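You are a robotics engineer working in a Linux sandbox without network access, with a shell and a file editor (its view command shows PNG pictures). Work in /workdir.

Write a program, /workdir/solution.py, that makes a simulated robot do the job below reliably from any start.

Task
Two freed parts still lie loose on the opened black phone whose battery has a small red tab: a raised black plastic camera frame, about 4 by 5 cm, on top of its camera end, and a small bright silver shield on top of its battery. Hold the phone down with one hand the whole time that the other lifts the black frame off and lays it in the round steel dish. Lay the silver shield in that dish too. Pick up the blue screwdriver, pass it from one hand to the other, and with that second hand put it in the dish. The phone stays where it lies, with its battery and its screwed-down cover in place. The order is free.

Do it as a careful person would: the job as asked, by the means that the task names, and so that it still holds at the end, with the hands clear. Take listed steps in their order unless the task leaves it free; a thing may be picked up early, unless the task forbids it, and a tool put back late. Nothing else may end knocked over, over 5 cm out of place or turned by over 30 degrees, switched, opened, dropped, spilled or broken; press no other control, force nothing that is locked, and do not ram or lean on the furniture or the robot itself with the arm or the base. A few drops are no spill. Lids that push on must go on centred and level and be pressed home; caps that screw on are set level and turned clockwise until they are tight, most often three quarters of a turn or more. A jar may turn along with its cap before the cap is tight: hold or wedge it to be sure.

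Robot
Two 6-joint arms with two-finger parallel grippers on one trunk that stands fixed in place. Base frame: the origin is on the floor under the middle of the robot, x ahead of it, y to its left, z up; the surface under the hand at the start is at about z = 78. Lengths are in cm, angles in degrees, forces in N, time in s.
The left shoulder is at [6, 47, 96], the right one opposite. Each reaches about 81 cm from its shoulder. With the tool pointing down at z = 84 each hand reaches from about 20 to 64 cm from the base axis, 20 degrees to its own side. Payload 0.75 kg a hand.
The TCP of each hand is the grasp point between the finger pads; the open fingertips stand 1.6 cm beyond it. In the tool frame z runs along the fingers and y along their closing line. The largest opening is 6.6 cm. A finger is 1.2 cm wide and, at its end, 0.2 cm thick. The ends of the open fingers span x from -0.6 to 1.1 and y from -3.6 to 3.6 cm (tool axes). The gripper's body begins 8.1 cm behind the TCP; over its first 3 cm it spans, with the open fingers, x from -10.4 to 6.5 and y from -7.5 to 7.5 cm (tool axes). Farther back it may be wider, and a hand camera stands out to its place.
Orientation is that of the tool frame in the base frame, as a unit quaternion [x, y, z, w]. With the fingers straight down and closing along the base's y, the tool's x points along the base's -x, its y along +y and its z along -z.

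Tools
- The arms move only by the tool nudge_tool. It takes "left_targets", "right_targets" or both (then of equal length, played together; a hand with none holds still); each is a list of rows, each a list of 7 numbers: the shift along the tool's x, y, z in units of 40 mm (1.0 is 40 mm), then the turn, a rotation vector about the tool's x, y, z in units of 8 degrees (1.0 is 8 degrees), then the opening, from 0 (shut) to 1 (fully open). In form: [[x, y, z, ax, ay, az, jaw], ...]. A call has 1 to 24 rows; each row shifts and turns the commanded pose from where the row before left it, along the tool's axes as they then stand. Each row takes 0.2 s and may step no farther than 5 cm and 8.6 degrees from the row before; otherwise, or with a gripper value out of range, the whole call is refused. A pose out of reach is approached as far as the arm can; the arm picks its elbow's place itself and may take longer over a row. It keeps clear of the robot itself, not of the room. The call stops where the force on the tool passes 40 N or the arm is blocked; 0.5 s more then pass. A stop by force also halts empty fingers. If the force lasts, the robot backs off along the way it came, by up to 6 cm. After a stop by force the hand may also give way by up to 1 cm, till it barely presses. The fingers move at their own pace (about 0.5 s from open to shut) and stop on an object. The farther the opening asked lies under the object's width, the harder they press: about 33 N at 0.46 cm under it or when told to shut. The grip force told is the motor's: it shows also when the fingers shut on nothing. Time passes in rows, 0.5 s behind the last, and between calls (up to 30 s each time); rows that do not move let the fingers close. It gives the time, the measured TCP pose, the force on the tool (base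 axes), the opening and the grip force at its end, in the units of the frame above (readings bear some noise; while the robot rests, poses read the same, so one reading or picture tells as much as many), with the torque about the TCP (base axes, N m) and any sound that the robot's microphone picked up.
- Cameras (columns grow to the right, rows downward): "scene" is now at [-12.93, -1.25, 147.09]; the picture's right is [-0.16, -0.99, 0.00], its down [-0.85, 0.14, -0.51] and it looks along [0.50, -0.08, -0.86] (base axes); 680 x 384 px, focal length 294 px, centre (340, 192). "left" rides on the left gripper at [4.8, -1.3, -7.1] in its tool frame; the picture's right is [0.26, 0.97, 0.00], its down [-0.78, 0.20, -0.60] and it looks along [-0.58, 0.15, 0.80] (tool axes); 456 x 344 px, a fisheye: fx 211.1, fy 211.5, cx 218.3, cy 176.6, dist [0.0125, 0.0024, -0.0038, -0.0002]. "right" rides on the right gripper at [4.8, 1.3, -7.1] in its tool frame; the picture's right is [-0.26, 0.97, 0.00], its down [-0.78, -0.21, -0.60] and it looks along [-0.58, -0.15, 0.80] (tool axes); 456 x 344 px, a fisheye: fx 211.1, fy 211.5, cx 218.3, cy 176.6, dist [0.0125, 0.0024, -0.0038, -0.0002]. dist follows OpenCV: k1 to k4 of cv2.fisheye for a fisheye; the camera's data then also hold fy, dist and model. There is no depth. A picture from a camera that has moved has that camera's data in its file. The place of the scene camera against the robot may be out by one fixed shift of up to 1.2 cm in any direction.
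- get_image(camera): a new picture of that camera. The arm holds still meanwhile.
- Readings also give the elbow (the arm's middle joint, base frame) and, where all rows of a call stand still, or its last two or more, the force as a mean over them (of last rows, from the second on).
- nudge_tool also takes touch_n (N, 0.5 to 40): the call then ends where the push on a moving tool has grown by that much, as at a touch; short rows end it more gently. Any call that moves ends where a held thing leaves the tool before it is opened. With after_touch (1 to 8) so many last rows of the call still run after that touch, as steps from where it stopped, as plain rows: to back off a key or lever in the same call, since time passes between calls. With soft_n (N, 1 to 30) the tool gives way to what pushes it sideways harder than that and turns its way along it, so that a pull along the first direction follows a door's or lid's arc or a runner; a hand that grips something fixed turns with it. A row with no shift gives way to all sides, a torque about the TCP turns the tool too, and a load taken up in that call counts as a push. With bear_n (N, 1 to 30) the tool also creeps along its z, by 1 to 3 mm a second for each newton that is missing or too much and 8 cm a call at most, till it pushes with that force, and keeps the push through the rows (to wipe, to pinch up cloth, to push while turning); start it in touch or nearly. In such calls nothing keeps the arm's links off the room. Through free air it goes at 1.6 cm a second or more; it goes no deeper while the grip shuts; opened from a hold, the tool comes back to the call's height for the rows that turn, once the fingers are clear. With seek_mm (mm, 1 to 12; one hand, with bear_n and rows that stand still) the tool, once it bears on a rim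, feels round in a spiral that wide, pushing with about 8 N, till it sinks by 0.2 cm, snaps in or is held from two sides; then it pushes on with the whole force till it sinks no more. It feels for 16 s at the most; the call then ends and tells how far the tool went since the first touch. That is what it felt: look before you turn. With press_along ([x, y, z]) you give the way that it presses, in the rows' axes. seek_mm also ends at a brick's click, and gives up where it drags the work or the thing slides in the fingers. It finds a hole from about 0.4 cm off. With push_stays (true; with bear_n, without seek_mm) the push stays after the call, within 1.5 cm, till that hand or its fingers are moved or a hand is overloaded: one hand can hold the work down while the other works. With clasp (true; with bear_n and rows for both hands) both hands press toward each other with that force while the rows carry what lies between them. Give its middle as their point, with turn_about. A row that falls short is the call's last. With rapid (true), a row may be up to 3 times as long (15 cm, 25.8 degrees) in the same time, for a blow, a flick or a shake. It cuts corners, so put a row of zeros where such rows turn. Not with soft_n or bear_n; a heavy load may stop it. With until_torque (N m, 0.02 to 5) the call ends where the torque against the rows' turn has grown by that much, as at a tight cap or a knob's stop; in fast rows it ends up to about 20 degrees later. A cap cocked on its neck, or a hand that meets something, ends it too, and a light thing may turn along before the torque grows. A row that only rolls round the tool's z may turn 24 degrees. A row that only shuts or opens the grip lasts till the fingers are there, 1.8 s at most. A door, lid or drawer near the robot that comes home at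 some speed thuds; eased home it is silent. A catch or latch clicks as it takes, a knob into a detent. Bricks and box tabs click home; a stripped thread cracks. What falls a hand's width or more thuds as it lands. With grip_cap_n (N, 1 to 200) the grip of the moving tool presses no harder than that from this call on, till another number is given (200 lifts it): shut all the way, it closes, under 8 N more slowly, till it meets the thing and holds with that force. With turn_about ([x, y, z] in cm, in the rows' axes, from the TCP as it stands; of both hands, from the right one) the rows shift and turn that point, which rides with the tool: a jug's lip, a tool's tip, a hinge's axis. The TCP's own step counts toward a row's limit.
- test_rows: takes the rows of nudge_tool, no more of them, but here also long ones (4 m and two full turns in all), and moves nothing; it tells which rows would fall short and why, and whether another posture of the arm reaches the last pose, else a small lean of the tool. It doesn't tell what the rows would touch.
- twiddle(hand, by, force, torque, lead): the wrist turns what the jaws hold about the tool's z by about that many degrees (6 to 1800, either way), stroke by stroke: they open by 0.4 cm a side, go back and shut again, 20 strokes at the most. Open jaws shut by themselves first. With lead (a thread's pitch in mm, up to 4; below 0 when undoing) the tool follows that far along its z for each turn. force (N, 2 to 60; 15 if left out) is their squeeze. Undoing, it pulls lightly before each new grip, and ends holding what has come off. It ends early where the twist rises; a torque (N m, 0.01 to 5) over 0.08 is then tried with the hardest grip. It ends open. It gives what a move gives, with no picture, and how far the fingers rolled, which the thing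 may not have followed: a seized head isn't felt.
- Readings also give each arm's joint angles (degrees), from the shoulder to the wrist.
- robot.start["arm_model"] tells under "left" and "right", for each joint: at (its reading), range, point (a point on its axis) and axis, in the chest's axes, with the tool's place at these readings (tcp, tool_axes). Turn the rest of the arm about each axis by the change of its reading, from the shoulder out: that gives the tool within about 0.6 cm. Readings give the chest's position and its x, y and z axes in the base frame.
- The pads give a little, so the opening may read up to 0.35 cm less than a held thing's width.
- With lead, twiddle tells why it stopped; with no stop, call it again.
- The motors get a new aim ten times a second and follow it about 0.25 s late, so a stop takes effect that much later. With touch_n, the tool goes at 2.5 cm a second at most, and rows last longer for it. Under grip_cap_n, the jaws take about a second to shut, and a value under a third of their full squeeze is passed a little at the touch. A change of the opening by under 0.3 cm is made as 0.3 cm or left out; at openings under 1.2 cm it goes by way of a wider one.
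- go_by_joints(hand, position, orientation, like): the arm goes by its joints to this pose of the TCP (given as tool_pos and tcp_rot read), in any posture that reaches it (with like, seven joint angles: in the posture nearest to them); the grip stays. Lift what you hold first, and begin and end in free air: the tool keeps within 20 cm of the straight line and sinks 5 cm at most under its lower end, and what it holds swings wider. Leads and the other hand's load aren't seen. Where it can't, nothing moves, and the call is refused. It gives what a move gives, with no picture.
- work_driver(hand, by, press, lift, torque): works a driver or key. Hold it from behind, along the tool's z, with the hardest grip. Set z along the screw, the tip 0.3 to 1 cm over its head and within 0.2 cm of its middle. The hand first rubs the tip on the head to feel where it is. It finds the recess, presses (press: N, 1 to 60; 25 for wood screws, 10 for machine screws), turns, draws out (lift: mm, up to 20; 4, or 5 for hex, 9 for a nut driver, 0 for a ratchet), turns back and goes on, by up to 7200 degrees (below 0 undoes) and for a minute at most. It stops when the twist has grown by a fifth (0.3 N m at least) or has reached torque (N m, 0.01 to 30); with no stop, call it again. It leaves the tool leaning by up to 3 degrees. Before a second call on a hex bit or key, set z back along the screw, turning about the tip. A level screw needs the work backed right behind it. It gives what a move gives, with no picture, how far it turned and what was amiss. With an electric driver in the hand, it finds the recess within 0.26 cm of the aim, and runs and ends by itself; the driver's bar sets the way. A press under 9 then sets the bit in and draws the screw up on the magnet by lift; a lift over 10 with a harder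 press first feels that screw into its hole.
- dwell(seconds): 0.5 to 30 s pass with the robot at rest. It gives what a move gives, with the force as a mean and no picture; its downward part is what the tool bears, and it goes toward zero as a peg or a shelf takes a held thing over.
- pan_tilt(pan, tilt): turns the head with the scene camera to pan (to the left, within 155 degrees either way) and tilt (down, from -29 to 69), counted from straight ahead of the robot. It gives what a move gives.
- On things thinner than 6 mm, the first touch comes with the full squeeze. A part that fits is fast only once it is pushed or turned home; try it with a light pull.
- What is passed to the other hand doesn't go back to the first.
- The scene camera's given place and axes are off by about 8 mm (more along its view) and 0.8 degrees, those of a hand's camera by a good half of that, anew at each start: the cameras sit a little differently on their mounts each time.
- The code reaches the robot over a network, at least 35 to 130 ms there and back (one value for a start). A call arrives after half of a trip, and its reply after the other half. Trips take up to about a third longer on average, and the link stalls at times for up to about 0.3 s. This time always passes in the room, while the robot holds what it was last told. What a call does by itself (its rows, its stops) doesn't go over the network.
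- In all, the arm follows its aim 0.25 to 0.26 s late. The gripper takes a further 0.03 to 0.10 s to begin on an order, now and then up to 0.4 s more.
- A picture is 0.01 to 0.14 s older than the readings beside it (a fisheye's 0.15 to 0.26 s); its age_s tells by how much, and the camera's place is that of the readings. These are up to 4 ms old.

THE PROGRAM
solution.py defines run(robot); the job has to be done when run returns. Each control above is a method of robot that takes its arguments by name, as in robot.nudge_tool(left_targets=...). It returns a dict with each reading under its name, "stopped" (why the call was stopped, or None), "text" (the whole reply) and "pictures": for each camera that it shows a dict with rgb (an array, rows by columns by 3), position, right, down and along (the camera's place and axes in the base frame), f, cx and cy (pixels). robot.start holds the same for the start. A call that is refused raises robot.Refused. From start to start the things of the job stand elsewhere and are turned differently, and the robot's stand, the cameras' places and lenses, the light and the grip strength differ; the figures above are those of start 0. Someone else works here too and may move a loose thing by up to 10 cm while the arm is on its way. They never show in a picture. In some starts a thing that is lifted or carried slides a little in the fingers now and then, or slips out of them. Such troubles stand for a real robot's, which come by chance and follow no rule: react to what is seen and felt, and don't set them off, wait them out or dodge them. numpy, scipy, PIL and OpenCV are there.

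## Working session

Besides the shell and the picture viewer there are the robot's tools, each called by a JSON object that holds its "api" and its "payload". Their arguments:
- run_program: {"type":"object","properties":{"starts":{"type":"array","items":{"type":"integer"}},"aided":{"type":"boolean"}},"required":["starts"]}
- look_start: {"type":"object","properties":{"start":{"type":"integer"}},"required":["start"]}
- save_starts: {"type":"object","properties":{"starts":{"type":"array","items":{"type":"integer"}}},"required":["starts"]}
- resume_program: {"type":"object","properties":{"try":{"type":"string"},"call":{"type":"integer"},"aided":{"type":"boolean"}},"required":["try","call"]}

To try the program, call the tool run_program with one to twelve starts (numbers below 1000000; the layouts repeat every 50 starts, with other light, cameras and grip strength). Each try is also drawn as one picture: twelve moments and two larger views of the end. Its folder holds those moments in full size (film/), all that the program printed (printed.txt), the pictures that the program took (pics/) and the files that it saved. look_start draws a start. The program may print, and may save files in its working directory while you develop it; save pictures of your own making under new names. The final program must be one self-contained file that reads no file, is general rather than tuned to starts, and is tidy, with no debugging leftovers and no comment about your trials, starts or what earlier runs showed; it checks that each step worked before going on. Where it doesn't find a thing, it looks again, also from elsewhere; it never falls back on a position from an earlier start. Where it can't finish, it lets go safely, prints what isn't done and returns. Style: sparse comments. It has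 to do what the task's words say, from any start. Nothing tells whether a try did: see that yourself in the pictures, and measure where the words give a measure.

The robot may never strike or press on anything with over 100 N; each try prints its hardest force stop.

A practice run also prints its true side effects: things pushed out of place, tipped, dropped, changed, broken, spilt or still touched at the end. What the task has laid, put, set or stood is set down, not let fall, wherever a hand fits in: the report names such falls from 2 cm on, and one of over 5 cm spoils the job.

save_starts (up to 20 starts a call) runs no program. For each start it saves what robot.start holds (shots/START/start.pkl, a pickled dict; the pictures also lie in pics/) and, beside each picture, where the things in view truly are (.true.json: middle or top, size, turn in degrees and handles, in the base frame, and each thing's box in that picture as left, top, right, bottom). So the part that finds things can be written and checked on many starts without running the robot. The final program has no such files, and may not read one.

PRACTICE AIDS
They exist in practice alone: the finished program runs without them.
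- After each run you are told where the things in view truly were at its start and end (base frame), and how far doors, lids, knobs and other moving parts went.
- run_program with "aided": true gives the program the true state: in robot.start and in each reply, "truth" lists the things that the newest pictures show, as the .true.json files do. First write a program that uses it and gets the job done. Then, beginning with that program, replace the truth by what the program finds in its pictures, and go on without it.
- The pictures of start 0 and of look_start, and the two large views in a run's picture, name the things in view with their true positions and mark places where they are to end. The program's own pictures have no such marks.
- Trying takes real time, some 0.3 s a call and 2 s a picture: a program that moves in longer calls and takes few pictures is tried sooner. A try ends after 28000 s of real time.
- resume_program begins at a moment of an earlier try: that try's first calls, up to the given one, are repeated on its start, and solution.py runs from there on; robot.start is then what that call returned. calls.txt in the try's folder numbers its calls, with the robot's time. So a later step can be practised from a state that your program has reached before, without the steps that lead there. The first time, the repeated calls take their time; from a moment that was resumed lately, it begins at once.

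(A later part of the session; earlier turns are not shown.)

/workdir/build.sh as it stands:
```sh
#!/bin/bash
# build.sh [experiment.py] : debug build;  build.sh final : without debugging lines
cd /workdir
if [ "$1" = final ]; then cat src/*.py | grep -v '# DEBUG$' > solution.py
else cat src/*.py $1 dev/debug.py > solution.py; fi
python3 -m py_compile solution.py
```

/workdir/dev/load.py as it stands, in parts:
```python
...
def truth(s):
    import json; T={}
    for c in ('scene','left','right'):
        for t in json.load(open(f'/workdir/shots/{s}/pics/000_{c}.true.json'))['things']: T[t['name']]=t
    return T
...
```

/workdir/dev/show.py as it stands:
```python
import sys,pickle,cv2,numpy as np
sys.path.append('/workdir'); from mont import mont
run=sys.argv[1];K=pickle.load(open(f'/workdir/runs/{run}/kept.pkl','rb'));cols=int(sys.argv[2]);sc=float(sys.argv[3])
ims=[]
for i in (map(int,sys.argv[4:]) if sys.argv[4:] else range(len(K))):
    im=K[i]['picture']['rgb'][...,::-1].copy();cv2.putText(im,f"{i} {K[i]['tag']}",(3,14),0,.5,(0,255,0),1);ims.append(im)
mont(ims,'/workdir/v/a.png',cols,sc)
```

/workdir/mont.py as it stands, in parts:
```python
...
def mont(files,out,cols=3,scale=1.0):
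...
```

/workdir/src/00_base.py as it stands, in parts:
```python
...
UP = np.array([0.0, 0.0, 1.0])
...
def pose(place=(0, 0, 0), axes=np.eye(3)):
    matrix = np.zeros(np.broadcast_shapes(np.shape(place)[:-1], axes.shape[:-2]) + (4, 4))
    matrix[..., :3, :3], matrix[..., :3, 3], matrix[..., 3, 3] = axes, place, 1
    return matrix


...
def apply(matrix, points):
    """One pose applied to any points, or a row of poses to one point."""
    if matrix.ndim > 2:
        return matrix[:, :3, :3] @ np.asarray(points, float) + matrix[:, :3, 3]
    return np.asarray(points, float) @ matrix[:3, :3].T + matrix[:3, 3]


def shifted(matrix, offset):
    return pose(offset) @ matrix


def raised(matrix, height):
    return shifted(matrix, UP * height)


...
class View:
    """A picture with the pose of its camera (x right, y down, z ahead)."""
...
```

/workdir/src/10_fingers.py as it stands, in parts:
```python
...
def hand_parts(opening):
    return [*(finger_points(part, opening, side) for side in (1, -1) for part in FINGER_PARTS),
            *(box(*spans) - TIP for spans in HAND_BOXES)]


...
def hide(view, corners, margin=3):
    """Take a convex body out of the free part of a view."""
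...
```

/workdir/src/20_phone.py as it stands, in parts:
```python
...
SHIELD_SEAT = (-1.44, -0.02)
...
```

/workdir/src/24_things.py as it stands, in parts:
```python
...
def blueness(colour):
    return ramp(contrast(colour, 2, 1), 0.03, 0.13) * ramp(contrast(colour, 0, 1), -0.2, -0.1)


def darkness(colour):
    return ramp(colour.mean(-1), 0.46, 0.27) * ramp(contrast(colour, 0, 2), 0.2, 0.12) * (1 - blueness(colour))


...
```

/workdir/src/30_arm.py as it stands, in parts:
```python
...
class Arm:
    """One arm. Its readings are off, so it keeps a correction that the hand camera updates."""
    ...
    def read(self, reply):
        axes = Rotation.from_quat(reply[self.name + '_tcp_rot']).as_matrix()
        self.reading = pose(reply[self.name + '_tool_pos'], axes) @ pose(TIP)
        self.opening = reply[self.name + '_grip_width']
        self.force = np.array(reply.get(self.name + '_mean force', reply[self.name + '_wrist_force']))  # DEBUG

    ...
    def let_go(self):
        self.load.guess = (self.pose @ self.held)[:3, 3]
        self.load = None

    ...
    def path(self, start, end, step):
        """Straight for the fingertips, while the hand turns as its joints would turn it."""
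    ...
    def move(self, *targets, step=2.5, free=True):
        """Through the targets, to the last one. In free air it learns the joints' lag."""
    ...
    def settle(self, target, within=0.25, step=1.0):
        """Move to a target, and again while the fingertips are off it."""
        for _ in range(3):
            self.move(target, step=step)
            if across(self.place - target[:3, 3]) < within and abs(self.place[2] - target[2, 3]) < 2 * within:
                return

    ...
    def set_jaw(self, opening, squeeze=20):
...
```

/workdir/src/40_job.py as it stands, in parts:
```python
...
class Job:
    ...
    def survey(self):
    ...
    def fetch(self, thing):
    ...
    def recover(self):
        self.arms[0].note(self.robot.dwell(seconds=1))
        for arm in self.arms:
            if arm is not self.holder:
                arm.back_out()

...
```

```bash
cd /workdir && sed -n 78,83p runs/023_start6/calls.txt | cut -c1-600; cat runs/023_start6/printed.txt | head -5; grep -h "left the tool" runs/*/log.txt | wc -l; grep "left the tool" runs/*/log.txt | cut -c1-110; grep -n "TROUBLE\|dish \[" runs/023_start12/log.txt | cut -c1-120 | head -60
```

```text
78 123.8 s get_image
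79 126.2 s nudge_tool
80 127.6 s nudge_tool
81 130.1 s nudge_tool
82 131.7 s dwell
83 133.5 s nudge_tool
Trouble: the silver shield slipped out of the left hand.
Trouble: the silver shield slipped out of the left hand.
Trouble: the silver shield slipped out of the left hand.
Trouble: neither hand can take the silver shield where it lies.
Trouble: the silver shield is no longer where it was.
35
runs/009_start0/log.txt: 41    [call 41] nudge_tool stopped in row 4 (left hand): the held thing left the tool
runs/009_start0/log.txt: 41 STOPPED left stopped in row 4 (left hand): the held thing left the tool; the comma
runs/009_start0/log.txt: 81    [call 81] nudge_tool stopped in row 13 (left hand): the held thing left the too
runs/009_start0/log.txt: 81 STOPPED left stopped in row 13 (left hand): the held thing left the tool; the comm
runs/011_start0/log.txt: 34    [call 34] nudge_tool stopped in row 10 (left hand): the held thing left the too
runs/011_start0/log.txt: 34 STOPPED left stopped in row 10 (left hand): the held thing left the tool; the comm
runs/011_start0/log.txt: 76    [call 76] nudge_tool stopped in row 11 (left hand): the held thing left the too
runs/011_start0/log.txt: 76 STOPPED left stopped in row 11 (left hand): the held thing left the tool; the comm
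runs/011_start3/log.txt: 73    [call 73] nudge_tool stopped in row 13 (left hand): the held thing left the too
runs/011_start3/log.txt: 73 STOPPED left stopped in row 13 (left hand): the held thing left the tool; the comm
runs/011_start5/log.txt: 32    [call 32] nudge_tool stopped in row 9 (left hand): the held thing left the tool
runs/011_start5/log.txt: 32 STOPPED left stopped in row 9 (left hand): the held thing left the tool; the comma
runs/011_start5/log.txt: 75    [call 75] nudge_tool stopped in row 16 (left hand): the held thing left the too
runs/011_start5/log.txt: 75 STOPPED left stopped in row 16 (left hand): the held thing left the tool; the comm
runs/011_start9/log.txt: 32    [call 32] nudge_tool stopped in row 6 (left hand): the held thing left the tool
runs/011_start9/log.txt: 32 STOPPED left stopped in row 6 (left hand): the held thing left the tool; the comma
runs/012_start9/log.txt:  3    [call 3] nudge_tool stopped in row 4 (left hand): the held thing left the tool;
runs/013_start5/log.txt:  7    [call 7] nudge_tool heard: thud / stopped in row 4 (left hand): the held thing 
runs/015_start9/log.txt: 11    [call 11] nudge_tool stopped in row 1 (left hand): the held thing left the tool
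runs/017_start0/log.txt: 75    [call 75] nudge_tool stopped in row 11 (left hand): the held thing left the too
runs/017_start0/log.txt: 75 STOPPED left stopped in row 11 (left hand): the held thing left the tool; the comm
runs/017_start5/log.txt: 32    [call 32] nudge_tool stopped in row 7 (left hand): the held thing left the tool
runs/017_start5/log.txt: 32 STOPPED left stopped in row 7 (left hand): the held thing left the tool; the comma
runs/017_start9/log.txt: 72    [call 72] nudge_tool stopped in row 4 (left hand): the held thing left the tool
runs/017_start9/log.txt: 72 STOPPED left stopped in row 4 (left hand): the held thing left the tool; the comma
runs/020_start1/log.txt: 44    [call 44] nudge_tool stopped in row 5 (left hand): the held thing left the tool
runs/020_start1/log.txt: 44 STOPPED left stopped in row 5 (left hand): the held thing left the tool; the comma
runs/022_start8/log.txt:136    [call 136] nudge_tool stopped in row 12 (left hand): the held thing left the to
runs/022_start8/log.txt:158    [call 158] nudge_tool stopped in row 5 (left hand): the held thing left the too
runs/022_start8/log.txt:180    [call 180] nudge_tool stopped in row 5 (left hand): the held thing left the too
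runs/022_start8/log.txt:204    [call 204] nudge_tool stopped in row 6 (left hand): the held thing left the too
runs/023_start12/log.txt: 87    [call 87] nudge_tool stopped in row 8 (right hand): the held thing left the to
runs/023_start6/log.txt: 81    [call 81] nudge_tool stopped in row 7 (left hand): the held thing left the tool
runs/023_start6/log.txt:105    [call 105] nudge_tool stopped in row 7 (left hand): the held thing left the too
runs/023_start6/log.txt:129    [call 129] nudge_tool stopped in row 14 (left hand): the held thing left the to
18: 11 fix right slip [ 0.    0.   -0.23] dish [52.33 -4.72 82.3 ]
40: 26 fix right slip [-0.    0.34 -0.  ] dish [51.81 -3.77 82.3 ]
47: 29 fix right slip [-0.04  0.34  0.23] dish [52.02 -3.79 82.3 ]
54: 32 fix right slip [-0.06  0.35  0.21] dish [51.93 -3.83 82.3 ]
66: 43 fix right slip [-0.06  0.35 -0.12] dish [52.06 -4.19 82.3 ]
71: 46 fix right slip [-0.06  0.35 -0.05] dish [52.14 -4.21 82.3 ]
79: 54 fix right slip [-0.06  0.35 -0.19] dish [52.05 -4.17 82.3 ]
118: 82 fix right slip [-0.06  0.17 -0.15] dish [52.16 -4.45 82.3 ]
123: 85 fix right slip [-0.06  0.17 -0.04] dish [52.14 -4.5  82.3 ]
126: 87 TROUBLE the silver shield slipped out of the right hand
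132: 93 fix right slip [-0.06  0.17 -0.22] dish [52.05 -4.54 82.3 ]
141: 98 fix left slip [ 0.57 -0.07 -0.57] dish [52.6  -4.02 82.3 ]
145: 98 TROUBLE neither hand can take the silver shield where it lies
151:104 fix right slip [-0.06  0.17 -0.34] dish [51.86 -4.52 82.3 ]
160:109 fix left slip [ 0.57 -0.07 -0.49] dish [52.35 -4.11 82.3 ]
164:109 TROUBLE neither hand can take the silver shield where it lies
170:115 fix right slip [-0.06  0.17 -0.28] dish [52.12 -4.52 82.3 ]
179:120 fix left slip [ 0.57 -0.07 -0.47] dish [52.33 -4.1  82.3 ]
183:120 TROUBLE neither hand can take the silver shield where it lies
189:126 fix right slip [-0.06  0.17 -0.26] dish [52.12 -4.54 82.3 ]
198:131 fix left slip [ 0.57 -0.07 -0.67] dish [52.6  -4.04 82.3 ]
205:134 fix left slip [ 0.57 -0.07 -0.65] dish [52.62 -4.13 82.3 ]
210:137 fix left slip [ 0.57 -0.07 -0.54] dish [52.67 -4.12 82.3 ]
215:140 fix left slip [ 0.57 -0.07 -0.47] dish [52.66 -4.12 82.3 ]
223:147 TROUBLE the left hand missed the silver shield (opening 0.0 cm)
230:154 fix right slip [-0.06  0.17 -0.21] dish [52.1  -4.38 82.3 ]
239:159 fix left slip [ 0.57 -0.07 -0.64] dish [52.36 -4.01 82.3 ]
243:159 TROUBLE neither hand can take the silver shield where it lies
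249:165 fix right slip [-0.06  0.17 -0.27] dish [52.11 -4.53 82.3 ]
258:170 fix left slip [ 0.57 -0.07 -0.5 ] dish [52.33 -4.12 82.3 ]
262:170 TROUBLE neither hand can take the silver shield where it lies
268:176 fix right slip [-0.06  0.17 -0.23] dish [52.1  -4.54 82.3 ]
277:181 fix left slip [ 0.57 -0.07 -0.53] dish [52.33 -4.11 82.3 ]
281:181 TROUBLE neither hand can take the silver shield where it lies
287:187 fix right slip [-0.06  0.17 -0.25] dish [52.1  -4.53 82.3 ]
296:192 fix left slip [ 0.57 -0.07 -0.72] dish [52.59 -4.01 82.3 ]
300:192 TROUBLE neither hand can take the silver shield where it lies
306:198 fix right slip [-0.06  0.17 -0.25] dish [52.11 -4.53 82.3 ]
315:203 fix left slip [ 0.57 -0.07 -0.5 ] dish [52.32 -4.09 82.3 ]
319:203 TROUBLE neither hand can take the silver shield where it lies
325:209 fix right slip [-0.06  0.17 -0.26] dish [52.07 -4.53 82.3 ]
334:214 fix left slip [ 0.57 -0.07 -0.63] dish [52.34 -4.04 82.3 ]
338:214 TROUBLE neither hand can take the silver shield where it lies
344:220 fix right slip [-0.06  0.17 -0.25] dish [52.09 -4.54 82.3 ]
353:225 fix left slip [ 0.57 -0.07 -0.49] dish [52.34 -4.12 82.3 ]
357:225 TROUBLE neither hand can take the silver shield where it lies
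408:274 fix left slip [ 0.57 -0.07 -0.62] dish [52.51 -4.01 82.3 ]
415:279 fix left slip [ 0.57 -0.07 -0.49] dish [52.57 -4.03 82.3 ]
423:287 fix left slip [ 0.57 -0.07 -0.57] dish [52.3 -3.9 82.3]
```

```bash
cd /workdir && rm -f v/a.png; python3 dev/show.py 023_start6 3 1 17 22 27 28 76 77
```

```text
(no output)
```

View /workdir/v/a.png

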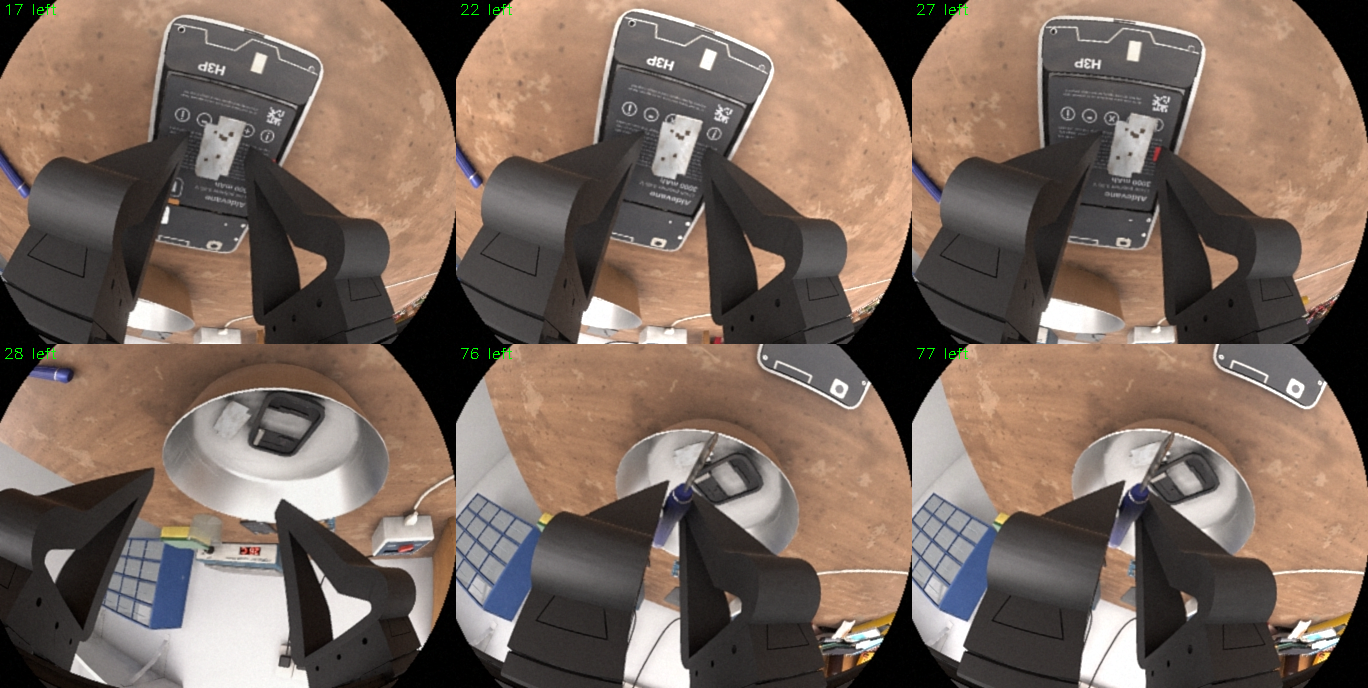

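```bash
cd /workdir && cp solution.py /tmp/keep_solution.py && cat > solution.py <<'EOF'
import numpy as np
def tr(r):
    for t in r.get('truth') or []:
        if t['name']=='shield can': return np.round(t['centre'],2), t['tilt']
def run(robot):
    r=robot.get_image(camera='left'); print('start',tr(r), robot.start['left_tool_pos'], robot.start['left_grip_width'], robot.start['left_grasp_force'])
    for k in range(16):
        r=robot.nudge_tool(left_targets=[[0,0,-0.125,0,0,0,0]])
        print(k, r['time'], r['left_tool_pos'], r['left_grip_width'], r['left_grasp_force'], r['stopped'], tr(r))
        if r['stopped']: break
    for k in range(5):
        r=robot.dwell(seconds=5)
        r2=robot.get_image(camera='left')
        print('dwell', r['time'], r['left_grip_width'], r['stopped'], tr(r2))
EOF
```

```text
(no output)
```

{"api": "resume_program", "payload": {"try": "023_start6", "call": 80, "aided": true}}

```text
start 6: the program ran to its end; ended at 162 s after 17 calls; force stops 0; side effects: none; picture: runs/024_start6/film.png
truly, at the start (base frame, cm): opened phone middle [41.0, 10.0, 78.4], turned -90.0 degrees; camera frame middle [45.9, 9.5, 78.9], turned -90.0 degrees; steel parts dish middle [60.0, 4.7, 80.1], turned 101.0 degrees; shield can middle [39.5, 10.0, 78.8], turned -90.0 degrees; blue screwdriver middle [43.1, -8.5, 78.5], turned -52.0 degrees; phone battery middle [40.1, 10.0, 78.5], turned -90.0 degrees; board cover middle [46.1, 10.0, 78.6], turned -90.0 degrees
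truly, at the end (base frame, cm): opened phone middle [41.2, 9.3, 78.4], turned -90.0 degrees; camera frame middle [58.5, 5.7, 78.6], turned -128.0 degrees; steel parts dish middle [60.0, 4.7, 80.1], turned 101.0 degrees; shield can middle [39.2, 10.5, 78.8], turned -92.0 degrees; blue screwdriver middle [43.1, -8.5, 78.5], turned -52.0 degrees; phone battery middle [40.3, 9.3, 78.5], turned -90.0 degrees; board cover middle [46.3, 9.3, 78.6], turned -90.0 degrees; usb plug middle [76.1, 20.0, 79.1], turned -90.0 degrees; top bench drawer unit drawer middle [42.2, 3.0, 42.1], slid to 0.0 (shut 0.0, open 27.3); customer's board middle [80.0, 6.0, 78.1], turned -90.0 degrees; charger switch middle [79.8, 20.0, 82.0], turned to -9.0 degrees (shut -9.0, open 9.0); small plastic cup middle [75.5, -11.0, 80.0], turned -90.0 degrees; customer's battery middle [80.0, -3.5, 78.2], turned -84.0 degrees; bench charger middle [82.1, 20.0, 79.8], turned -90.0 degrees
truly, parts that move: heater knob turns from 0 (shut) to 120 (open) degrees: 0 at the start, 0 to 0 on the way, 0 at the end; charger switch turns from -9 (shut) to 9 (open) degrees: -9 at the start, -9 to -9 on the way, -9 at the end; top bench drawer unit drawer slides from 0 (shut) to 273 (open) mm: 0 at the start, 0 to 0 on the way, 0 at the end
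start (array([39.8,  9.9, 78.8]), 1) [39.88, 9.72, 80.25] 1.78 3.8
0 128.5 [39.87, 9.72, 80.25] 1.78 3.5 None (array([39.8,  9.9, 78.8]), 1)
1 129.3 [39.72, 9.87, 80.27] 1.78 3.3 None (array([39.6, 10.1, 78.8]), 1)
2 130.1 [39.56, 9.94, 80.28] 1.78 4.0 None (array([39.5, 10.2, 78.8]), 1)
3 130.9 [39.38, 10.18, 80.31] 1.78 3.3 None (array([39.2, 10.4, 78.8]), 2)
4 131.7 [39.31, 10.22, 80.49] 1.78 0.0 None (array([39.2, 10.5, 79. ]), 2)
5 133.2 [39.22, 10.37, 81.0] 0.0 10.0 stopped in row 1 (left hand): the held thing left the tool; the commanded pose is now the measured one (array([39.2, 10.5, 78.8]), 0)
dwell 138.8 0.0 None (array([39.2, 10.5, 78.8]), 0)
dwell 144.4 0.0 None (array([39.2, 10.5, 78.8]), 0)
dwell 150.1 0.0 None (array([39.2, 10.5, 78.8]), 0)
dwell 155.8 0.0 None (array([39.2, 10.5, 78.8]), 0)
dwell 161.5 0.0 None (array([39.2, 10.5, 78.8]), 0)
```

```bash
cd /workdir && cat > solution.py <<'EOF'
import numpy as np
def tr(r):
    for t in r.get('truth') or []:
        if t['name']=='shield can': return np.round(t['centre'],2), t['tilt']
def run(robot):
    r=robot.nudge_tool(left_targets=[[0,0,0,0,0,0,0]]*4, grip_cap_n=14)
    print('start',tr(r), r['left_tool_pos'], r['left_grip_width'], r['left_grasp_force'])
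    for k in range(18):
        r=robot.nudge_tool(left_targets=[[0,0,-0.125,0,0,0,0]])
        print(k, r['time'], r['left_tool_pos'], r['left_grip_width'], r['left_grasp_force'], r['stopped'], tr(r))
        if r['stopped']: return
    for k in range(10):
        r=robot.dwell(seconds=2)
        print('dwell', r['time'], r['left_grip_width'], r['left_grasp_force'], r['stopped'], tr(r))
EOF
```

```text
(no output)
```

{"api": "resume_program", "payload": {"try": "023_start6", "call": 80, "aided": true}}

```text
start 6: the program ran to its end; ended at 169 s after 29 calls; force stops 0; side effects: steel shield is still touched; picture: runs/025_start6/film.png
truly, at the start (base frame, cm): opened phone middle [41.0, 10.0, 78.4], turned -90.0 degrees; camera frame middle [45.9, 9.5, 78.9], turned -90.0 degrees; steel parts dish middle [60.0, 4.7, 80.1], turned 101.0 degrees; shield can middle [39.5, 10.0, 78.8], turned -90.0 degrees; blue screwdriver middle [43.1, -8.5, 78.5], turned -52.0 degrees; phone battery middle [40.1, 10.0, 78.5], turned -90.0 degrees; board cover middle [46.1, 10.0, 78.6], turned -90.0 degrees
truly, at the end (base frame, cm): opened phone middle [41.3, 9.3, 78.4], turned -90.0 degrees; camera frame middle [58.5, 5.7, 78.6], turned -128.0 degrees; steel parts dish middle [60.0, 4.7, 80.1], turned 101.0 degrees; shield can middle [39.3, 10.4, 86.0], turned -91.0 degrees; blue screwdriver middle [43.1, -8.5, 78.5], turned -52.0 degrees; phone battery middle [40.4, 9.3, 78.5], turned -90.0 degrees; board cover middle [46.4, 9.3, 78.6], turned -90.0 degrees; usb plug middle [76.1, 20.0, 79.1], turned -90.0 degrees; charger switch middle [79.8, 20.0, 82.0], turned to -9.0 degrees (shut -9.0, open 9.0); customer's board middle [80.0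, 6.0, 78.1], turned -90.0 degrees; small plastic cup middle [75.5, -11.0, 80.0], turned -90.0 degrees; customer's battery middle [80.0, -3.5, 78.2], turned -84.0 degrees; bench charger middle [82.1, 20.0, 79.8], turned -90.0 degrees
truly, parts that move: top bench drawer unit drawer slides from 0 (shut) to 273 (open) mm: 0 at the start, 0 to 0 on the way, 0 at the end; charger switch turns from -9 (shut) to 9 (open) degrees: -9 at the start, -9 to -9 on the way, -9 at the end
start (array([39.8,  9.9, 78.8]), 1) [39.96, 9.65, 80.27] 1.72 11.9
0 129.8 [39.84, 9.76, 80.27] 1.72 11.6 None (array([39.7, 10. , 78.8]), 1)
1 130.6 [39.68, 9.9, 80.29] 1.72 11.8 None (array([39.6, 10.1, 78.8]), 1)
2 131.4 [39.48, 10.08, 80.31] 1.72 11.2 None (array([39.4, 10.3, 78.8]), 2)
3 132.2 [39.37, 10.2, 80.31] 1.72 12.1 None (array([39.2, 10.5, 78.8]), 2)
4 132.9 [39.21, 10.38, 80.34] 1.72 11.4 None (array([39.1, 10.6, 78.9]), 3)
5 133.7 [39.15, 10.42, 80.8] 1.75 12.3 None (array([39. , 10.7, 79.3]), 3)
6 134.5 [39.14, 10.46, 81.25] 1.72 11.9 None (array([39. , 10.7, 79.8]), 3)
7 135.3 [39.1, 10.47, 81.71] 1.72 12.3 None (array([39. , 10.8, 80.2]), 3)
8 136.1 [39.08, 10.53, 82.17] 1.72 12.1 None (array([38.9, 10.8, 80.7]), 3)
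9 136.9 [39.18, 10.42, 82.68] 1.72 11.6 None (array([39. , 10.7, 81.2]), 3)
10 137.9 [39.21, 10.35, 83.06] 1.72 11.8 None (array([39.1, 10.6, 81.6]), 3)
11 138.7 [39.19, 10.4, 83.61] 1.72 11.3 None (array([39. , 10.7, 82.1]), 3)
12 139.5 [39.21, 10.34, 84.1] 1.72 11.7 None (array([39.1, 10.6, 82.6]), 3)
13 140.2 [39.23, 10.31, 84.65] 1.72 11.6 None (array([39.1, 10.6, 83.2]), 3)
14 141.0 [39.27, 10.28, 85.24] 1.72 11.3 None (array([39.1, 10.6, 83.8]), 3)
15 141.8 [39.24, 10.29, 85.67] 1.72 11.2 None (array([39.1, 10.6, 84.2]), 3)
16 142.6 [39.23, 10.33, 86.21] 1.72 12.0 None (array([39.1, 10.6, 84.7]), 3)
17 143.4 [39.26, 10.28, 86.7] 1.72 11.7 None (array([39.1, 10.6, 85.2]), 3)
dwell 146.0 1.72 11.4 None (array([39.2, 10.5, 85.4]), 2)
dwell 148.6 1.72 12.0 None (array([39.2, 10.5, 85.5]), 2)
dwell 151.2 1.72 11.5 None (array([39.2, 10.5, 85.6]), 2)
dwell 153.7 1.72 11.2 None (array([39.2, 10.4, 85.7]), 2)
dwell 156.3 1.72 11.4 None (array([39.2, 10.4, 85.7]), 2)
dwell 158.9 1.72 12.3 None (array([39.3, 10.4, 85.8]), 2)
dwell 161.5 1.72 11.4 None (array([39.3, 10.4, 85.9]), 2)
dwell 164.1 1.72 12.1 None (array([39.3, 10.4, 85.9]), 2)
dwell 166.7 1.72 11.4 None (array([39.3, 10.4, 86. ]), 2)
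dwell 169.3 1.72 11.8 None (array([39.3, 10.4, 86. ]), 2)
```

```bash
cd /workdir && for r in 009_start0 011_start0 012_start9 013_start5 014* 015_start9 016* 017_start0 018_start0 020_start1; do for d in runs/$r; do echo "== $d"; grep -n "grip_cap_n\|squeeze *=\|set_jaw(0" $d/solution.py | cut -c1-150 | tail -6; done; done; cat runs/012_start9/log.txt runs/013_start5/log.txt runs/015_start9/log.txt | cut -c1-160 | head -60
```

```text
== runs/009_start0
433:        self.squeeze = reply[self.name + '_grasp_force']  # DEBUG
715:        holder.set_jaw(0, grip_cap_n=15)
732:        arm.set_jaw(0, rest=6, grip_cap_n=part.grip)
== runs/011_start0
433:        self.squeeze = reply[self.name + '_grasp_force']  # DEBUG
715:        holder.set_jaw(0, grip_cap_n=15)
732:        arm.set_jaw(0, rest=6, grip_cap_n=part.grip)
== runs/012_start9
433:        self.squeeze = reply[self.name + '_grasp_force']  # DEBUG
715:        holder.set_jaw(0, grip_cap_n=15)
732:        arm.set_jaw(0, rest=6, grip_cap_n=part.grip)
== runs/013_start5
433:        self.squeeze = reply[self.name + '_grasp_force']  # DEBUG
715:        holder.set_jaw(0, grip_cap_n=15)
732:        arm.set_jaw(0, rest=6, grip_cap_n=part.grip)
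== runs/014_start3
433:        self.squeeze = reply[self.name + '_grasp_force']  # DEBUG
715:        holder.set_jaw(0, grip_cap_n=15)
732:        arm.set_jaw(0, rest=6, grip_cap_n=part.grip)
== runs/015_start9
433:        self.squeeze = reply[self.name + '_grasp_force']  # DEBUG
715:        holder.set_jaw(0, grip_cap_n=15)
732:        arm.set_jaw(0, rest=6, grip_cap_n=part.grip)
784:    go('shut', [[0] * 7] * 7, grip_cap_n=CAP)
== runs/016_start9
433:        self.squeeze = reply[self.name + '_grasp_force']  # DEBUG
715:        holder.set_jaw(0, grip_cap_n=15)
732:        arm.set_jaw(0, rest=6, grip_cap_n=part.grip)
784:    go('shut', [[0] * 7] * 7, grip_cap_n=CAP)
== runs/017_start0
433:        self.squeeze = reply[self.name + '_grasp_force']  # DEBUG
715:        holder.set_jaw(0, grip_cap_n=15)
732:        arm.set_jaw(0, rest=6, grip_cap_n=part.grip)
== runs/018_start0
433:        self.squeeze = reply[self.name + '_grasp_force']  # DEBUG
715:        holder.set_jaw(0, grip_cap_n=15)
732:        arm.set_jaw(0, rest=6, grip_cap_n=part.grip)
796:    R.set_jaw(0, rest=6, grip_cap_n=20); job.look(R)
== runs/020_start1
433:        self.squeeze = reply[self.name + '_grasp_force']  # DEBUG
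715:        holder.set_jaw(0, grip_cap_n=15)
732:        arm.set_jaw(0, rest=6, grip_cap_n=part.grip)
802:            picker.set_jaw(5.0); picker.set_jaw(0, rest=5)
  3    [call 3] nudge_tool stopped in row 4 (left hand): the held thing left the tool; the commanded pose is now the measured one
  7    [call 7] nudge_tool heard: thud / stopped in row 4 (left hand): the held thing left the tool; the commanded pose is now the measured one
  2 pic 0 shut
  4 pic 1 up
  6 pic 2 up
  8 pic 3 up
 10 pic 4 up
 11    [call 11] nudge_tool stopped in row 1 (left hand): the held thing left the tool; the commanded pose is now the measured one
 12 pic 5 up
```

```bash
cd /workdir && for r in 012_start9 013_start5 014_start3 015_start9 016_start9; do echo "== $r"; grep -n "^CAP\|grip *=\|grip=" runs/$r/solution.py | cut -c1-170; tail -n 22 runs/$r/printed.txt | cut -c1-150; done; grep -n "grip *=\|, grip" runs/017_start0/solution.py runs/020_start1/solution.py | cut -c1-200
```

```text
== 012_start9
597:        self.opening, self.grip = opening, grip
up 47.2 [41.81, 5.13, 83.01] 3.92 18.7 None
up 48.6 [41.84, 4.97, 85.08] 3.92 18.6 None
up 51.0 [41.73, 4.82, 87.52] 0.0 14.5 stopped in row 4 (left hand): the held thing left the tool; the commanded pose is now the measured one
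== 013_start5
597:        self.opening, self.grip = opening, grip
up 44.8 [41.32, 5.03, 82.94] 3.92 16.5 None
up 46.2 [41.32, 4.91, 84.93] 3.92 16.5 None
up 47.5 [41.28, 4.84, 86.93] 3.92 16.0 None
up 48.9 [41.26, 4.79, 88.93] 3.92 16.2 None
up 50.2 [41.21, 4.67, 90.84] 3.92 16.4 None
up 51.6 [41.25, 4.58, 92.93] 3.92 16.3 None
up 53.6 [41.17, 4.43, 95.58] 0.0 8.3 stopped in row 4 (left hand): the held thing left the tool; the commanded pose is now the measured one
== 014_start3
597:        self.opening, self.grip = opening, grip
up 99.7 [35.27, 10.87, 83.49] 1.76 6.8 None
up 101.0 [35.33, 10.78, 85.48] 1.76 7.0 None
up 102.5 [35.35, 10.74, 87.44] 1.76 6.7 None
up 103.8 [35.37, 10.65, 89.53] 1.76 6.6 None
up 105.4 [35.44, 10.54, 91.47] 1.76 7.0 None
up 106.8 [35.48, 10.47, 93.39] 1.76 6.8 None
up 108.2 [35.44, 10.39, 95.41] 1.76 7.3 None
fwd 109.6 [37.19, 10.07, 97.3] 1.76 6.8 None
fwd 111.0 [39.19, 9.87, 97.33] 1.76 6.8 None
fwd 112.4 [41.22, 9.71, 97.34] 1.76 6.4 None
fwd 113.8 [43.2, 9.44, 97.39] 1.76 6.7 None
fwd 115.2 [45.24, 9.29, 97.39] 1.76 7.0 None
tilt 116.5 [45.53, 9.33, 95.5] 1.76 7.4 None
tilt 117.9 [45.54, 9.33, 95.55] 1.76 6.7 None
tilt 119.3 [45.52, 9.34, 95.7] 1.76 6.7 None
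== 015_start9
597:        self.opening, self.grip = opening, grip
777:CAP = 200
shut 43.3 [42.13, 5.15, 80.18] 3.89 32.9 None [41.1, 4.7, 78.9] 0
up 45.0 [41.7, 5.48, 80.45] 3.89 32.4 None [40.7, 5.0, 79.2] 1
up 46.5 [41.57, 5.56, 81.25] 3.89 33.2 None [40.5, 5.1, 80.1] 3
up 48.1 [41.56, 5.31, 83.26] 3.89 32.7 None [40.5, 4.9, 82.0] 3
up 49.6 [41.58, 5.24, 85.23] 3.13 0.0 None [40.7, 4.6, 80.0] 12
up 50.8 [41.51, 5.2, 85.37] 0.0 25.7 stopped in row 1 (left hand): the held thing left the tool; the commanded pose is now the measured one [40.9, 4.5
== 016_start9
597:        self.opening, self.grip = opening, grip
777:CAP = 3
shut 44.1 [42.12, 5.22, 80.17] 3.97 2.9 None [41.1, 4.7, 78.9] 0
up 45.7 [41.66, 5.47, 80.41] 3.97 3.5 None [40.6, 5.0, 79.2] 1
up 47.2 [41.51, 5.51, 81.31] 3.97 2.9 None [40.4, 5.0, 80.1] 2
up 48.8 [41.53, 5.31, 83.37] 3.97 3.0 None [40.4, 4.8, 82.1] 2
up 50.5 [41.52, 5.21, 85.19] 3.97 3.3 None [40.4, 4.8, 83.9] 2
up 52.1 [41.48, 4.91, 87.17] 3.97 3.1 None [40.3, 4.5, 86.0] 2
up 53.6 [41.56, 4.68, 89.16] 3.97 3.5 None [40.4, 4.3, 87.9] 2
up 55.2 [41.64, 4.44, 91.41] 3.97 3.2 None [40.5, 4.1, 90.1] 2
up 56.7 [41.77, 4.14, 94.09] 3.97 3.3 None [40.5, 3.9, 92.7] 1
side 58.3 [34.01, 5.58, 93.78] 3.97 2.8 None [32.2, 5.9, 91.5] 4
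side 59.9 [41.27, 4.06, 95.3] 3.97 3.5 None [40.6, 3.1, 95.3] 14
side 61.4 [33.9, 5.67, 93.86] 3.97 3.0 None [32.2, 5.7, 91.8] 11
side 63.0 [41.35, 4.03, 95.32] 3.97 3.1 None [40.7, 3.0, 95.4] 17
side 64.5 [33.89, 5.7, 93.89] 3.97 3.3 None [32.2, 5.7, 91.9] 13
side 66.1 [41.3, 4.12, 95.3] 3.97 3.7 None [40.6, 3.2, 95.3] 16
runs/017_start0/solution.py:594:    def __init__(self, name, seat, shape, thickness, opening, grip):
runs/017_start0/solution.py:597:        self.opening, self.grip = opening, grip
runs/017_start0/solution.py:715:        holder.set_jaw(0, grip_cap_n=15)
runs/017_start0/solution.py:732:        arm.set_jaw(0, rest=6, grip_cap_n=part.grip)
runs/020_start1/solution.py:594:    def __init__(self, name, seat, shape, thickness, opening, grip):
runs/020_start1/solution.py:597:        self.opening, self.grip = opening, grip
runs/020_start1/solution.py:715:        holder.set_jaw(0, grip_cap_n=15)
runs/020_start1/solution.py:732:        arm.set_jaw(0, rest=6, grip_cap_n=part.grip)
runs/020_start1/solution.py:791:    FRAME.grip = 30
```

```bash
cd /workdir && cat > dev/e20.py <<'EOF'


def run(robot):
    job = Job(robot)
    b = job.bench
    job.survey()
    thing = b.shield
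    for k, squeeze in enumerate([5, 14, 3, 8, 22] * 3):
        thing.squeeze = squeeze
        stage = 'fetch'
        arm = None
        marks = {}
        orig = Arm.grasp
        def g(self, *a):
            orig(self, *a); marks['t'] = SPY.last['time']; marks['w'] = self.opening; marks['arm'] = self; marks['hand'] = self.pose
        Arm.grasp = g
        try:
            arm = job.fetch(thing)
            stage = 'carry'
            top = arm.pose
            tilt = SPY.truth['shield can']['tilt']
            arm.move(shifted(top, (2, 0, 0)), shifted(top, (-2, 0, 0)), shifted(top, (2, 0, 0)), top)
            arm.move(shifted(top, (2, 0, 0)), shifted(top, (-2, 0, 0)), shifted(top, (2, 0, 0)), top)
            stage = 'lower'
            seat = apply(b.phone, (*SHIELD_SEAT, 0))
            hand = pose(seat + UP * 0.1, top[:3, :3])
            arm.settle(raised(hand, 1.3))
            arm.move(hand, step=0.3, free=False)
            arm.let_go()
            arm.set_jaw(3.5)
            arm.move(raised(hand, 6))
            print(k, 'squeeze', squeeze, 'held', round(SPY.last['time'] - marks['t'], 1), 'w', marks['w'], 'tilt', tilt)
        except Trouble as t:
            print(k, 'squeeze', squeeze, 'TROUBLE', stage, t, marks and (round(SPY.last['time'] - marks['t'], 1), marks['w'], (marks['arm'].place - marks['hand'][:3, 3]).round(1)))
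            try: job.recover()
            except Trouble: pass
        Arm.grasp = orig
EOF
./build.sh dev/e20.py
```

```text
(no output)
```

{"api": "run_program", "payload": {"starts": [6,8], "aided": true}}

```text
start 6: the program ran to its end; ended at 638 s after 398 calls; force stops 0; side effects: none; picture: runs/026_start6/film.png
truly, at the start (base frame, cm): opened phone middle [41.0, 10.0, 78.4], turned -90.0 degrees; camera frame middle [45.9, 9.5, 78.9], turned -90.0 degrees; steel parts dish middle [60.0, 4.7, 80.1], turned 101.0 degrees; shield can middle [39.5, 10.0, 78.8], turned -90.0 degrees; blue screwdriver middle [43.1, -8.5, 78.5], turned -52.0 degrees; phone battery middle [40.1, 10.0, 78.5], turned -90.0 degrees; board cover middle [46.1, 10.0, 78.6], turned -90.0 degrees
truly, at the end (base frame, cm): opened phone middle [41.7, 6.3, 78.4], turned -88.0 degrees; camera frame middle [46.6, 6.6, 78.9], turned -89.0 degrees; steel parts dish middle [60.0, 4.7, 80.1], turned 101.0 degrees; shield can middle [40.3, 8.8, 78.8], turned -88.0 degrees; blue screwdriver middle [43.1, -8.5, 78.5], turned -52.0 degrees; phone battery middle [40.8, 6.2, 78.5], turned -88.0 degrees; board cover middle [46.8, 6.5, 78.6], turned -88.0 degrees; usb plug middle [76.1, 20.0, 79.1], turned -90.0 degrees; small plastic cup middle [75.5, -11.0, 80.0], turned -90.0 degrees; customer's board middle [80.0, 6.0, 78.1], turned -90.0 degrees; charger switch middle [79.8, 20.0, 82.0], turned to -9.0 degrees (shut -9.0, open 9.0); customer's battery middle [80.0, -3.5, 78.2], turned -84.0 degrees; bench charger middle [82.1, 20.0, 79.8], turned -90.0 degrees; top bench drawer unit drawer middle [42.2, 3.0, 42.1], slid to 0.0 (shut 0.0, open 27.3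)
truly, parts that move: charger switch turns from -9 (shut) to 9 (open) degrees: -9 at the start, -9 to -9 on the way, -9 at the end; top bench drawer unit drawer slides from 0 (shut) to 273 (open) mm: 0 at the start, 0 to 0 on the way, 0 at the end
0 squeeze 5 held 14.4 w 1.78 tilt 0
1 squeeze 14 held 14.6 w 1.72 tilt 0
2 squeeze 3 TROUBLE fetch the silver shield slipped out of the left hand (2.6, 1.91, array([ 0. , -0.1,  6.1]))
3 squeeze 8 held 14.8 w 1.75 tilt 1
4 squeeze 22 TROUBLE carry the silver shield slipped out of the left hand (6.5, 1.72, array([-1.1,  0. ,  5.1]))
5 squeeze 5 TROUBLE lower the silver shield slipped out of the left hand (9.1, 1.78, array([ 1.2, -0.8,  2.6]))
6 squeeze 14 TROUBLE carry the silver shield slipped out of the left hand (7.5, 1.72, array([0. , 0.2, 5.1]))
7 squeeze 3 TROUBLE fetch the left hand missed the silver shield (opening 4.19 cm) {}
8 squeeze 8 held 15.1 w 1.75 tilt 179
9 squeeze 22 held 14.2 w 1.72 tilt 180
10 squeeze 5 held 14.6 w 1.75 tilt 180
11 squeeze 14 held 15.0 w 1.72 tilt 180
12 squeeze 3 held 14.9 w 1.78 tilt 180
13 squeeze 8 held 15.1 w 1.75 tilt 180
14 squeeze 22 TROUBLE carry the silver shield slipped out of the left hand (4.6, 1.72, array([0.7, 0.1, 6.4]))

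start 8: the program ran to its end; ended at 635 s after 413 calls; force stops 0; side effects: phone was pushed out of place; picture: runs/026_start8/film.png
truly, at the start (base frame, cm): opened phone middle [36.0, 10.0, 78.4], turned -90.0 degrees; camera frame middle [40.9, 9.5, 78.9], turned -90.0 degrees; steel parts dish middle [57.4, 8.7, 80.1], turned -92.0 degrees; shield can middle [34.5, 10.0, 78.8], turned -90.0 degrees; blue screwdriver middle [43.5, -12.4, 78.5], turned -55.0 degrees; phone battery middle [35.1, 10.0, 78.5], turned -90.0 degrees; board cover middle [41.1, 10.0, 78.6], turned -90.0 degrees; small plastic cup middle [70.5, -11.0, 80.0], turned -90.0 degrees
truly, at the end (base frame, cm): opened phone middle [36.1, 4.6, 78.4], turned -87.0 degrees; camera frame middle [41.1, 5.6, 78.9], turned -88.0 degrees; steel parts dish middle [57.4, 8.7, 80.1], turned -92.0 degrees; shield can middle [34.2, 5.1, 78.8], turned -102.0 degrees; blue screwdriver middle [43.5, -12.4, 78.5], turned -55.0 degrees; phone battery middle [35.2, 4.5, 78.5], turned -87.0 degrees; board cover middle [41.2, 4.9, 78.6], turned -87.0 degrees; small plastic cup middle [70.5, -11.0, 80.0], turned -90.0 degrees; customer's board middle [75.0, 6.0, 78.1], turned -90.0 degrees; customer's battery middle [75.0, -3.5, 78.2], turned -84.0 degrees
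truly, parts that move: charger switch turns from -9 (shut) to 9 (open) degrees: -9 at the start, -9 to -9 on the way, -9 at the end
0 squeeze 5 held 13.9 w 1.75 tilt 0
1 squeeze 14 held 13.9 w 1.73 tilt 0
2 squeeze 3 held 13.9 w 1.77 tilt 0
3 squeeze 8 held 13.9 w 1.75 tilt 0
4 squeeze 22 held 13.9 w 1.7 tilt 0
5 squeeze 5 held 14.1 w 1.75 tilt 1
6 squeeze 14 held 13.9 w 1.73 tilt 1
7 squeeze 3 held 13.7 w 1.77 tilt 0
8 squeeze 8 held 14.1 w 1.75 tilt 0
9 squeeze 22 held 14.1 w 1.7 tilt 1
10 squeeze 5 held 14.1 w 1.75 tilt 0
11 squeeze 14 held 14.2 w 1.73 tilt 0
12 squeeze 3 held 13.9 w 1.77 tilt 0
13 squeeze 8 held 14.1 w 1.75 tilt 0
14 squeeze 22 held 14.1 w 1.7 tilt 1
```

```bash
cd /workdir && cat dev/load.py; cat > dev/h8.py <<'EOF'
exec(open('/workdir/dev/load.py').read())
import pickle,sys
sys.path.append('/workdir'); from mont import mont
ims=[]
for a in sys.argv[1:]:
    run,i=a.split(':'); K=pickle.load(open(f'/workdir/runs/{run}/kept.pkl','rb'))[int(i)]
    v=View(K['picture'],K['pose']@K['mount'])
    for part in hand_parts(K['opening'])[:4]: hide(v,apply(K['pose'],part))
    c=(slice(40,260),slice(110,330))
    g=lambda m:np.dstack([m]*3)
    for m in (v.rgb[...,::-1]**.6,g(blueness(v.rgb)),g(v.free*(1-darkness(v.rgb)))):
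        ims.append(cv2.resize((np.clip(m[c],0,1)*255).astype(np.uint8),None,fx=2,fy=2))
mont(ims,'/workdir/v/a.png',3,1)
EOF
grep -n "driver from" -B1 runs/023_start0/log.txt | cut -c1-150; rm -f v/a.png; python3 dev/h8.py 023_start6:77 023_start6:75
```

```text
import glob,pickle,sys
def code(upto='99'):
    return ''.join(open(f).read() for f in sorted(glob.glob('/workdir/src/*.py')) if f.split('/')[-1][:2]<=upto)
exec(code(),globals())
np.set_printoptions(precision=2, suppress=True, linewidth=200)
sys.path.append('/workdir'); from mont import mont
def rd(r,h): return pose(r[h+'_tool_pos'],Rotation.from_quat(r[h+'_tcp_rot']).as_matrix())@pose(TIP)
def shot(s): return pickle.load(open(f'/workdir/shots/{s}/start.pkl','rb'))
def truth(s):
    import json; T={}
    for c in ('scene','left','right'):
        for t in json.load(open(f'/workdir/shots/{s}/pics/000_{c}.true.json'))['things']: T[t['name']]=t
    return T
def u8(a): return (np.clip(a,0,1)*255).astype(np.uint8)[...,::-1].copy() if a.ndim==3 else cv2.cvtColor((np.clip(a,0,1)*255).astype(np.uint8),cv2.COLOR_GRAY2BGR)
162-122 pic 28 left
163:122 driver from left moved [-0.27 -0.12 -0.34] [-0.    0.39 -0.1 ] quality 0.92 in hand [-2.05  0.22  7.86] ERR [ 0.39 -1.06 -0.45] yaw 25 (tilt 5
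--
165-125 pic 29 left
166:125 driver from left moved [ 0.03  0.14 -0.02] [ 0.    0.36 -0.15] quality 0.88 in hand [-2.54 -0.05  4.91] ERR [ 0.48 -0.97 -0.3 ] yaw 25 (tilt 5
--
168-128 pic 30 left
169:128 driver from left moved [-0.04  0.09 -0.07] [ 0.   -0.12 -0.17] quality 0.87 in hand [-2.5  -0.03  2.84] ERR [ 0.48 -0.86 -0.27] yaw 25 (tilt 5
--
171-131 pic 31 left
172:131 driver from left moved [-0.1   0.18  0.04] [-0.    0.03 -0.39] quality 0.87 in hand [-2.41 -0.07  0.71] ERR [ 0.5  -0.76 -0.1 ] yaw 25 (tilt 5
--
183-142 pic 33 left
184:142 driver from left moved [ 0.02 -0.01  0.02] [ 0.   -0.04 -0.05] quality 0.91 in hand [-2.51 -0.06  0.79] ERR [ 0.24 -0.62 -0.56] yaw 95 (tilt 9
```

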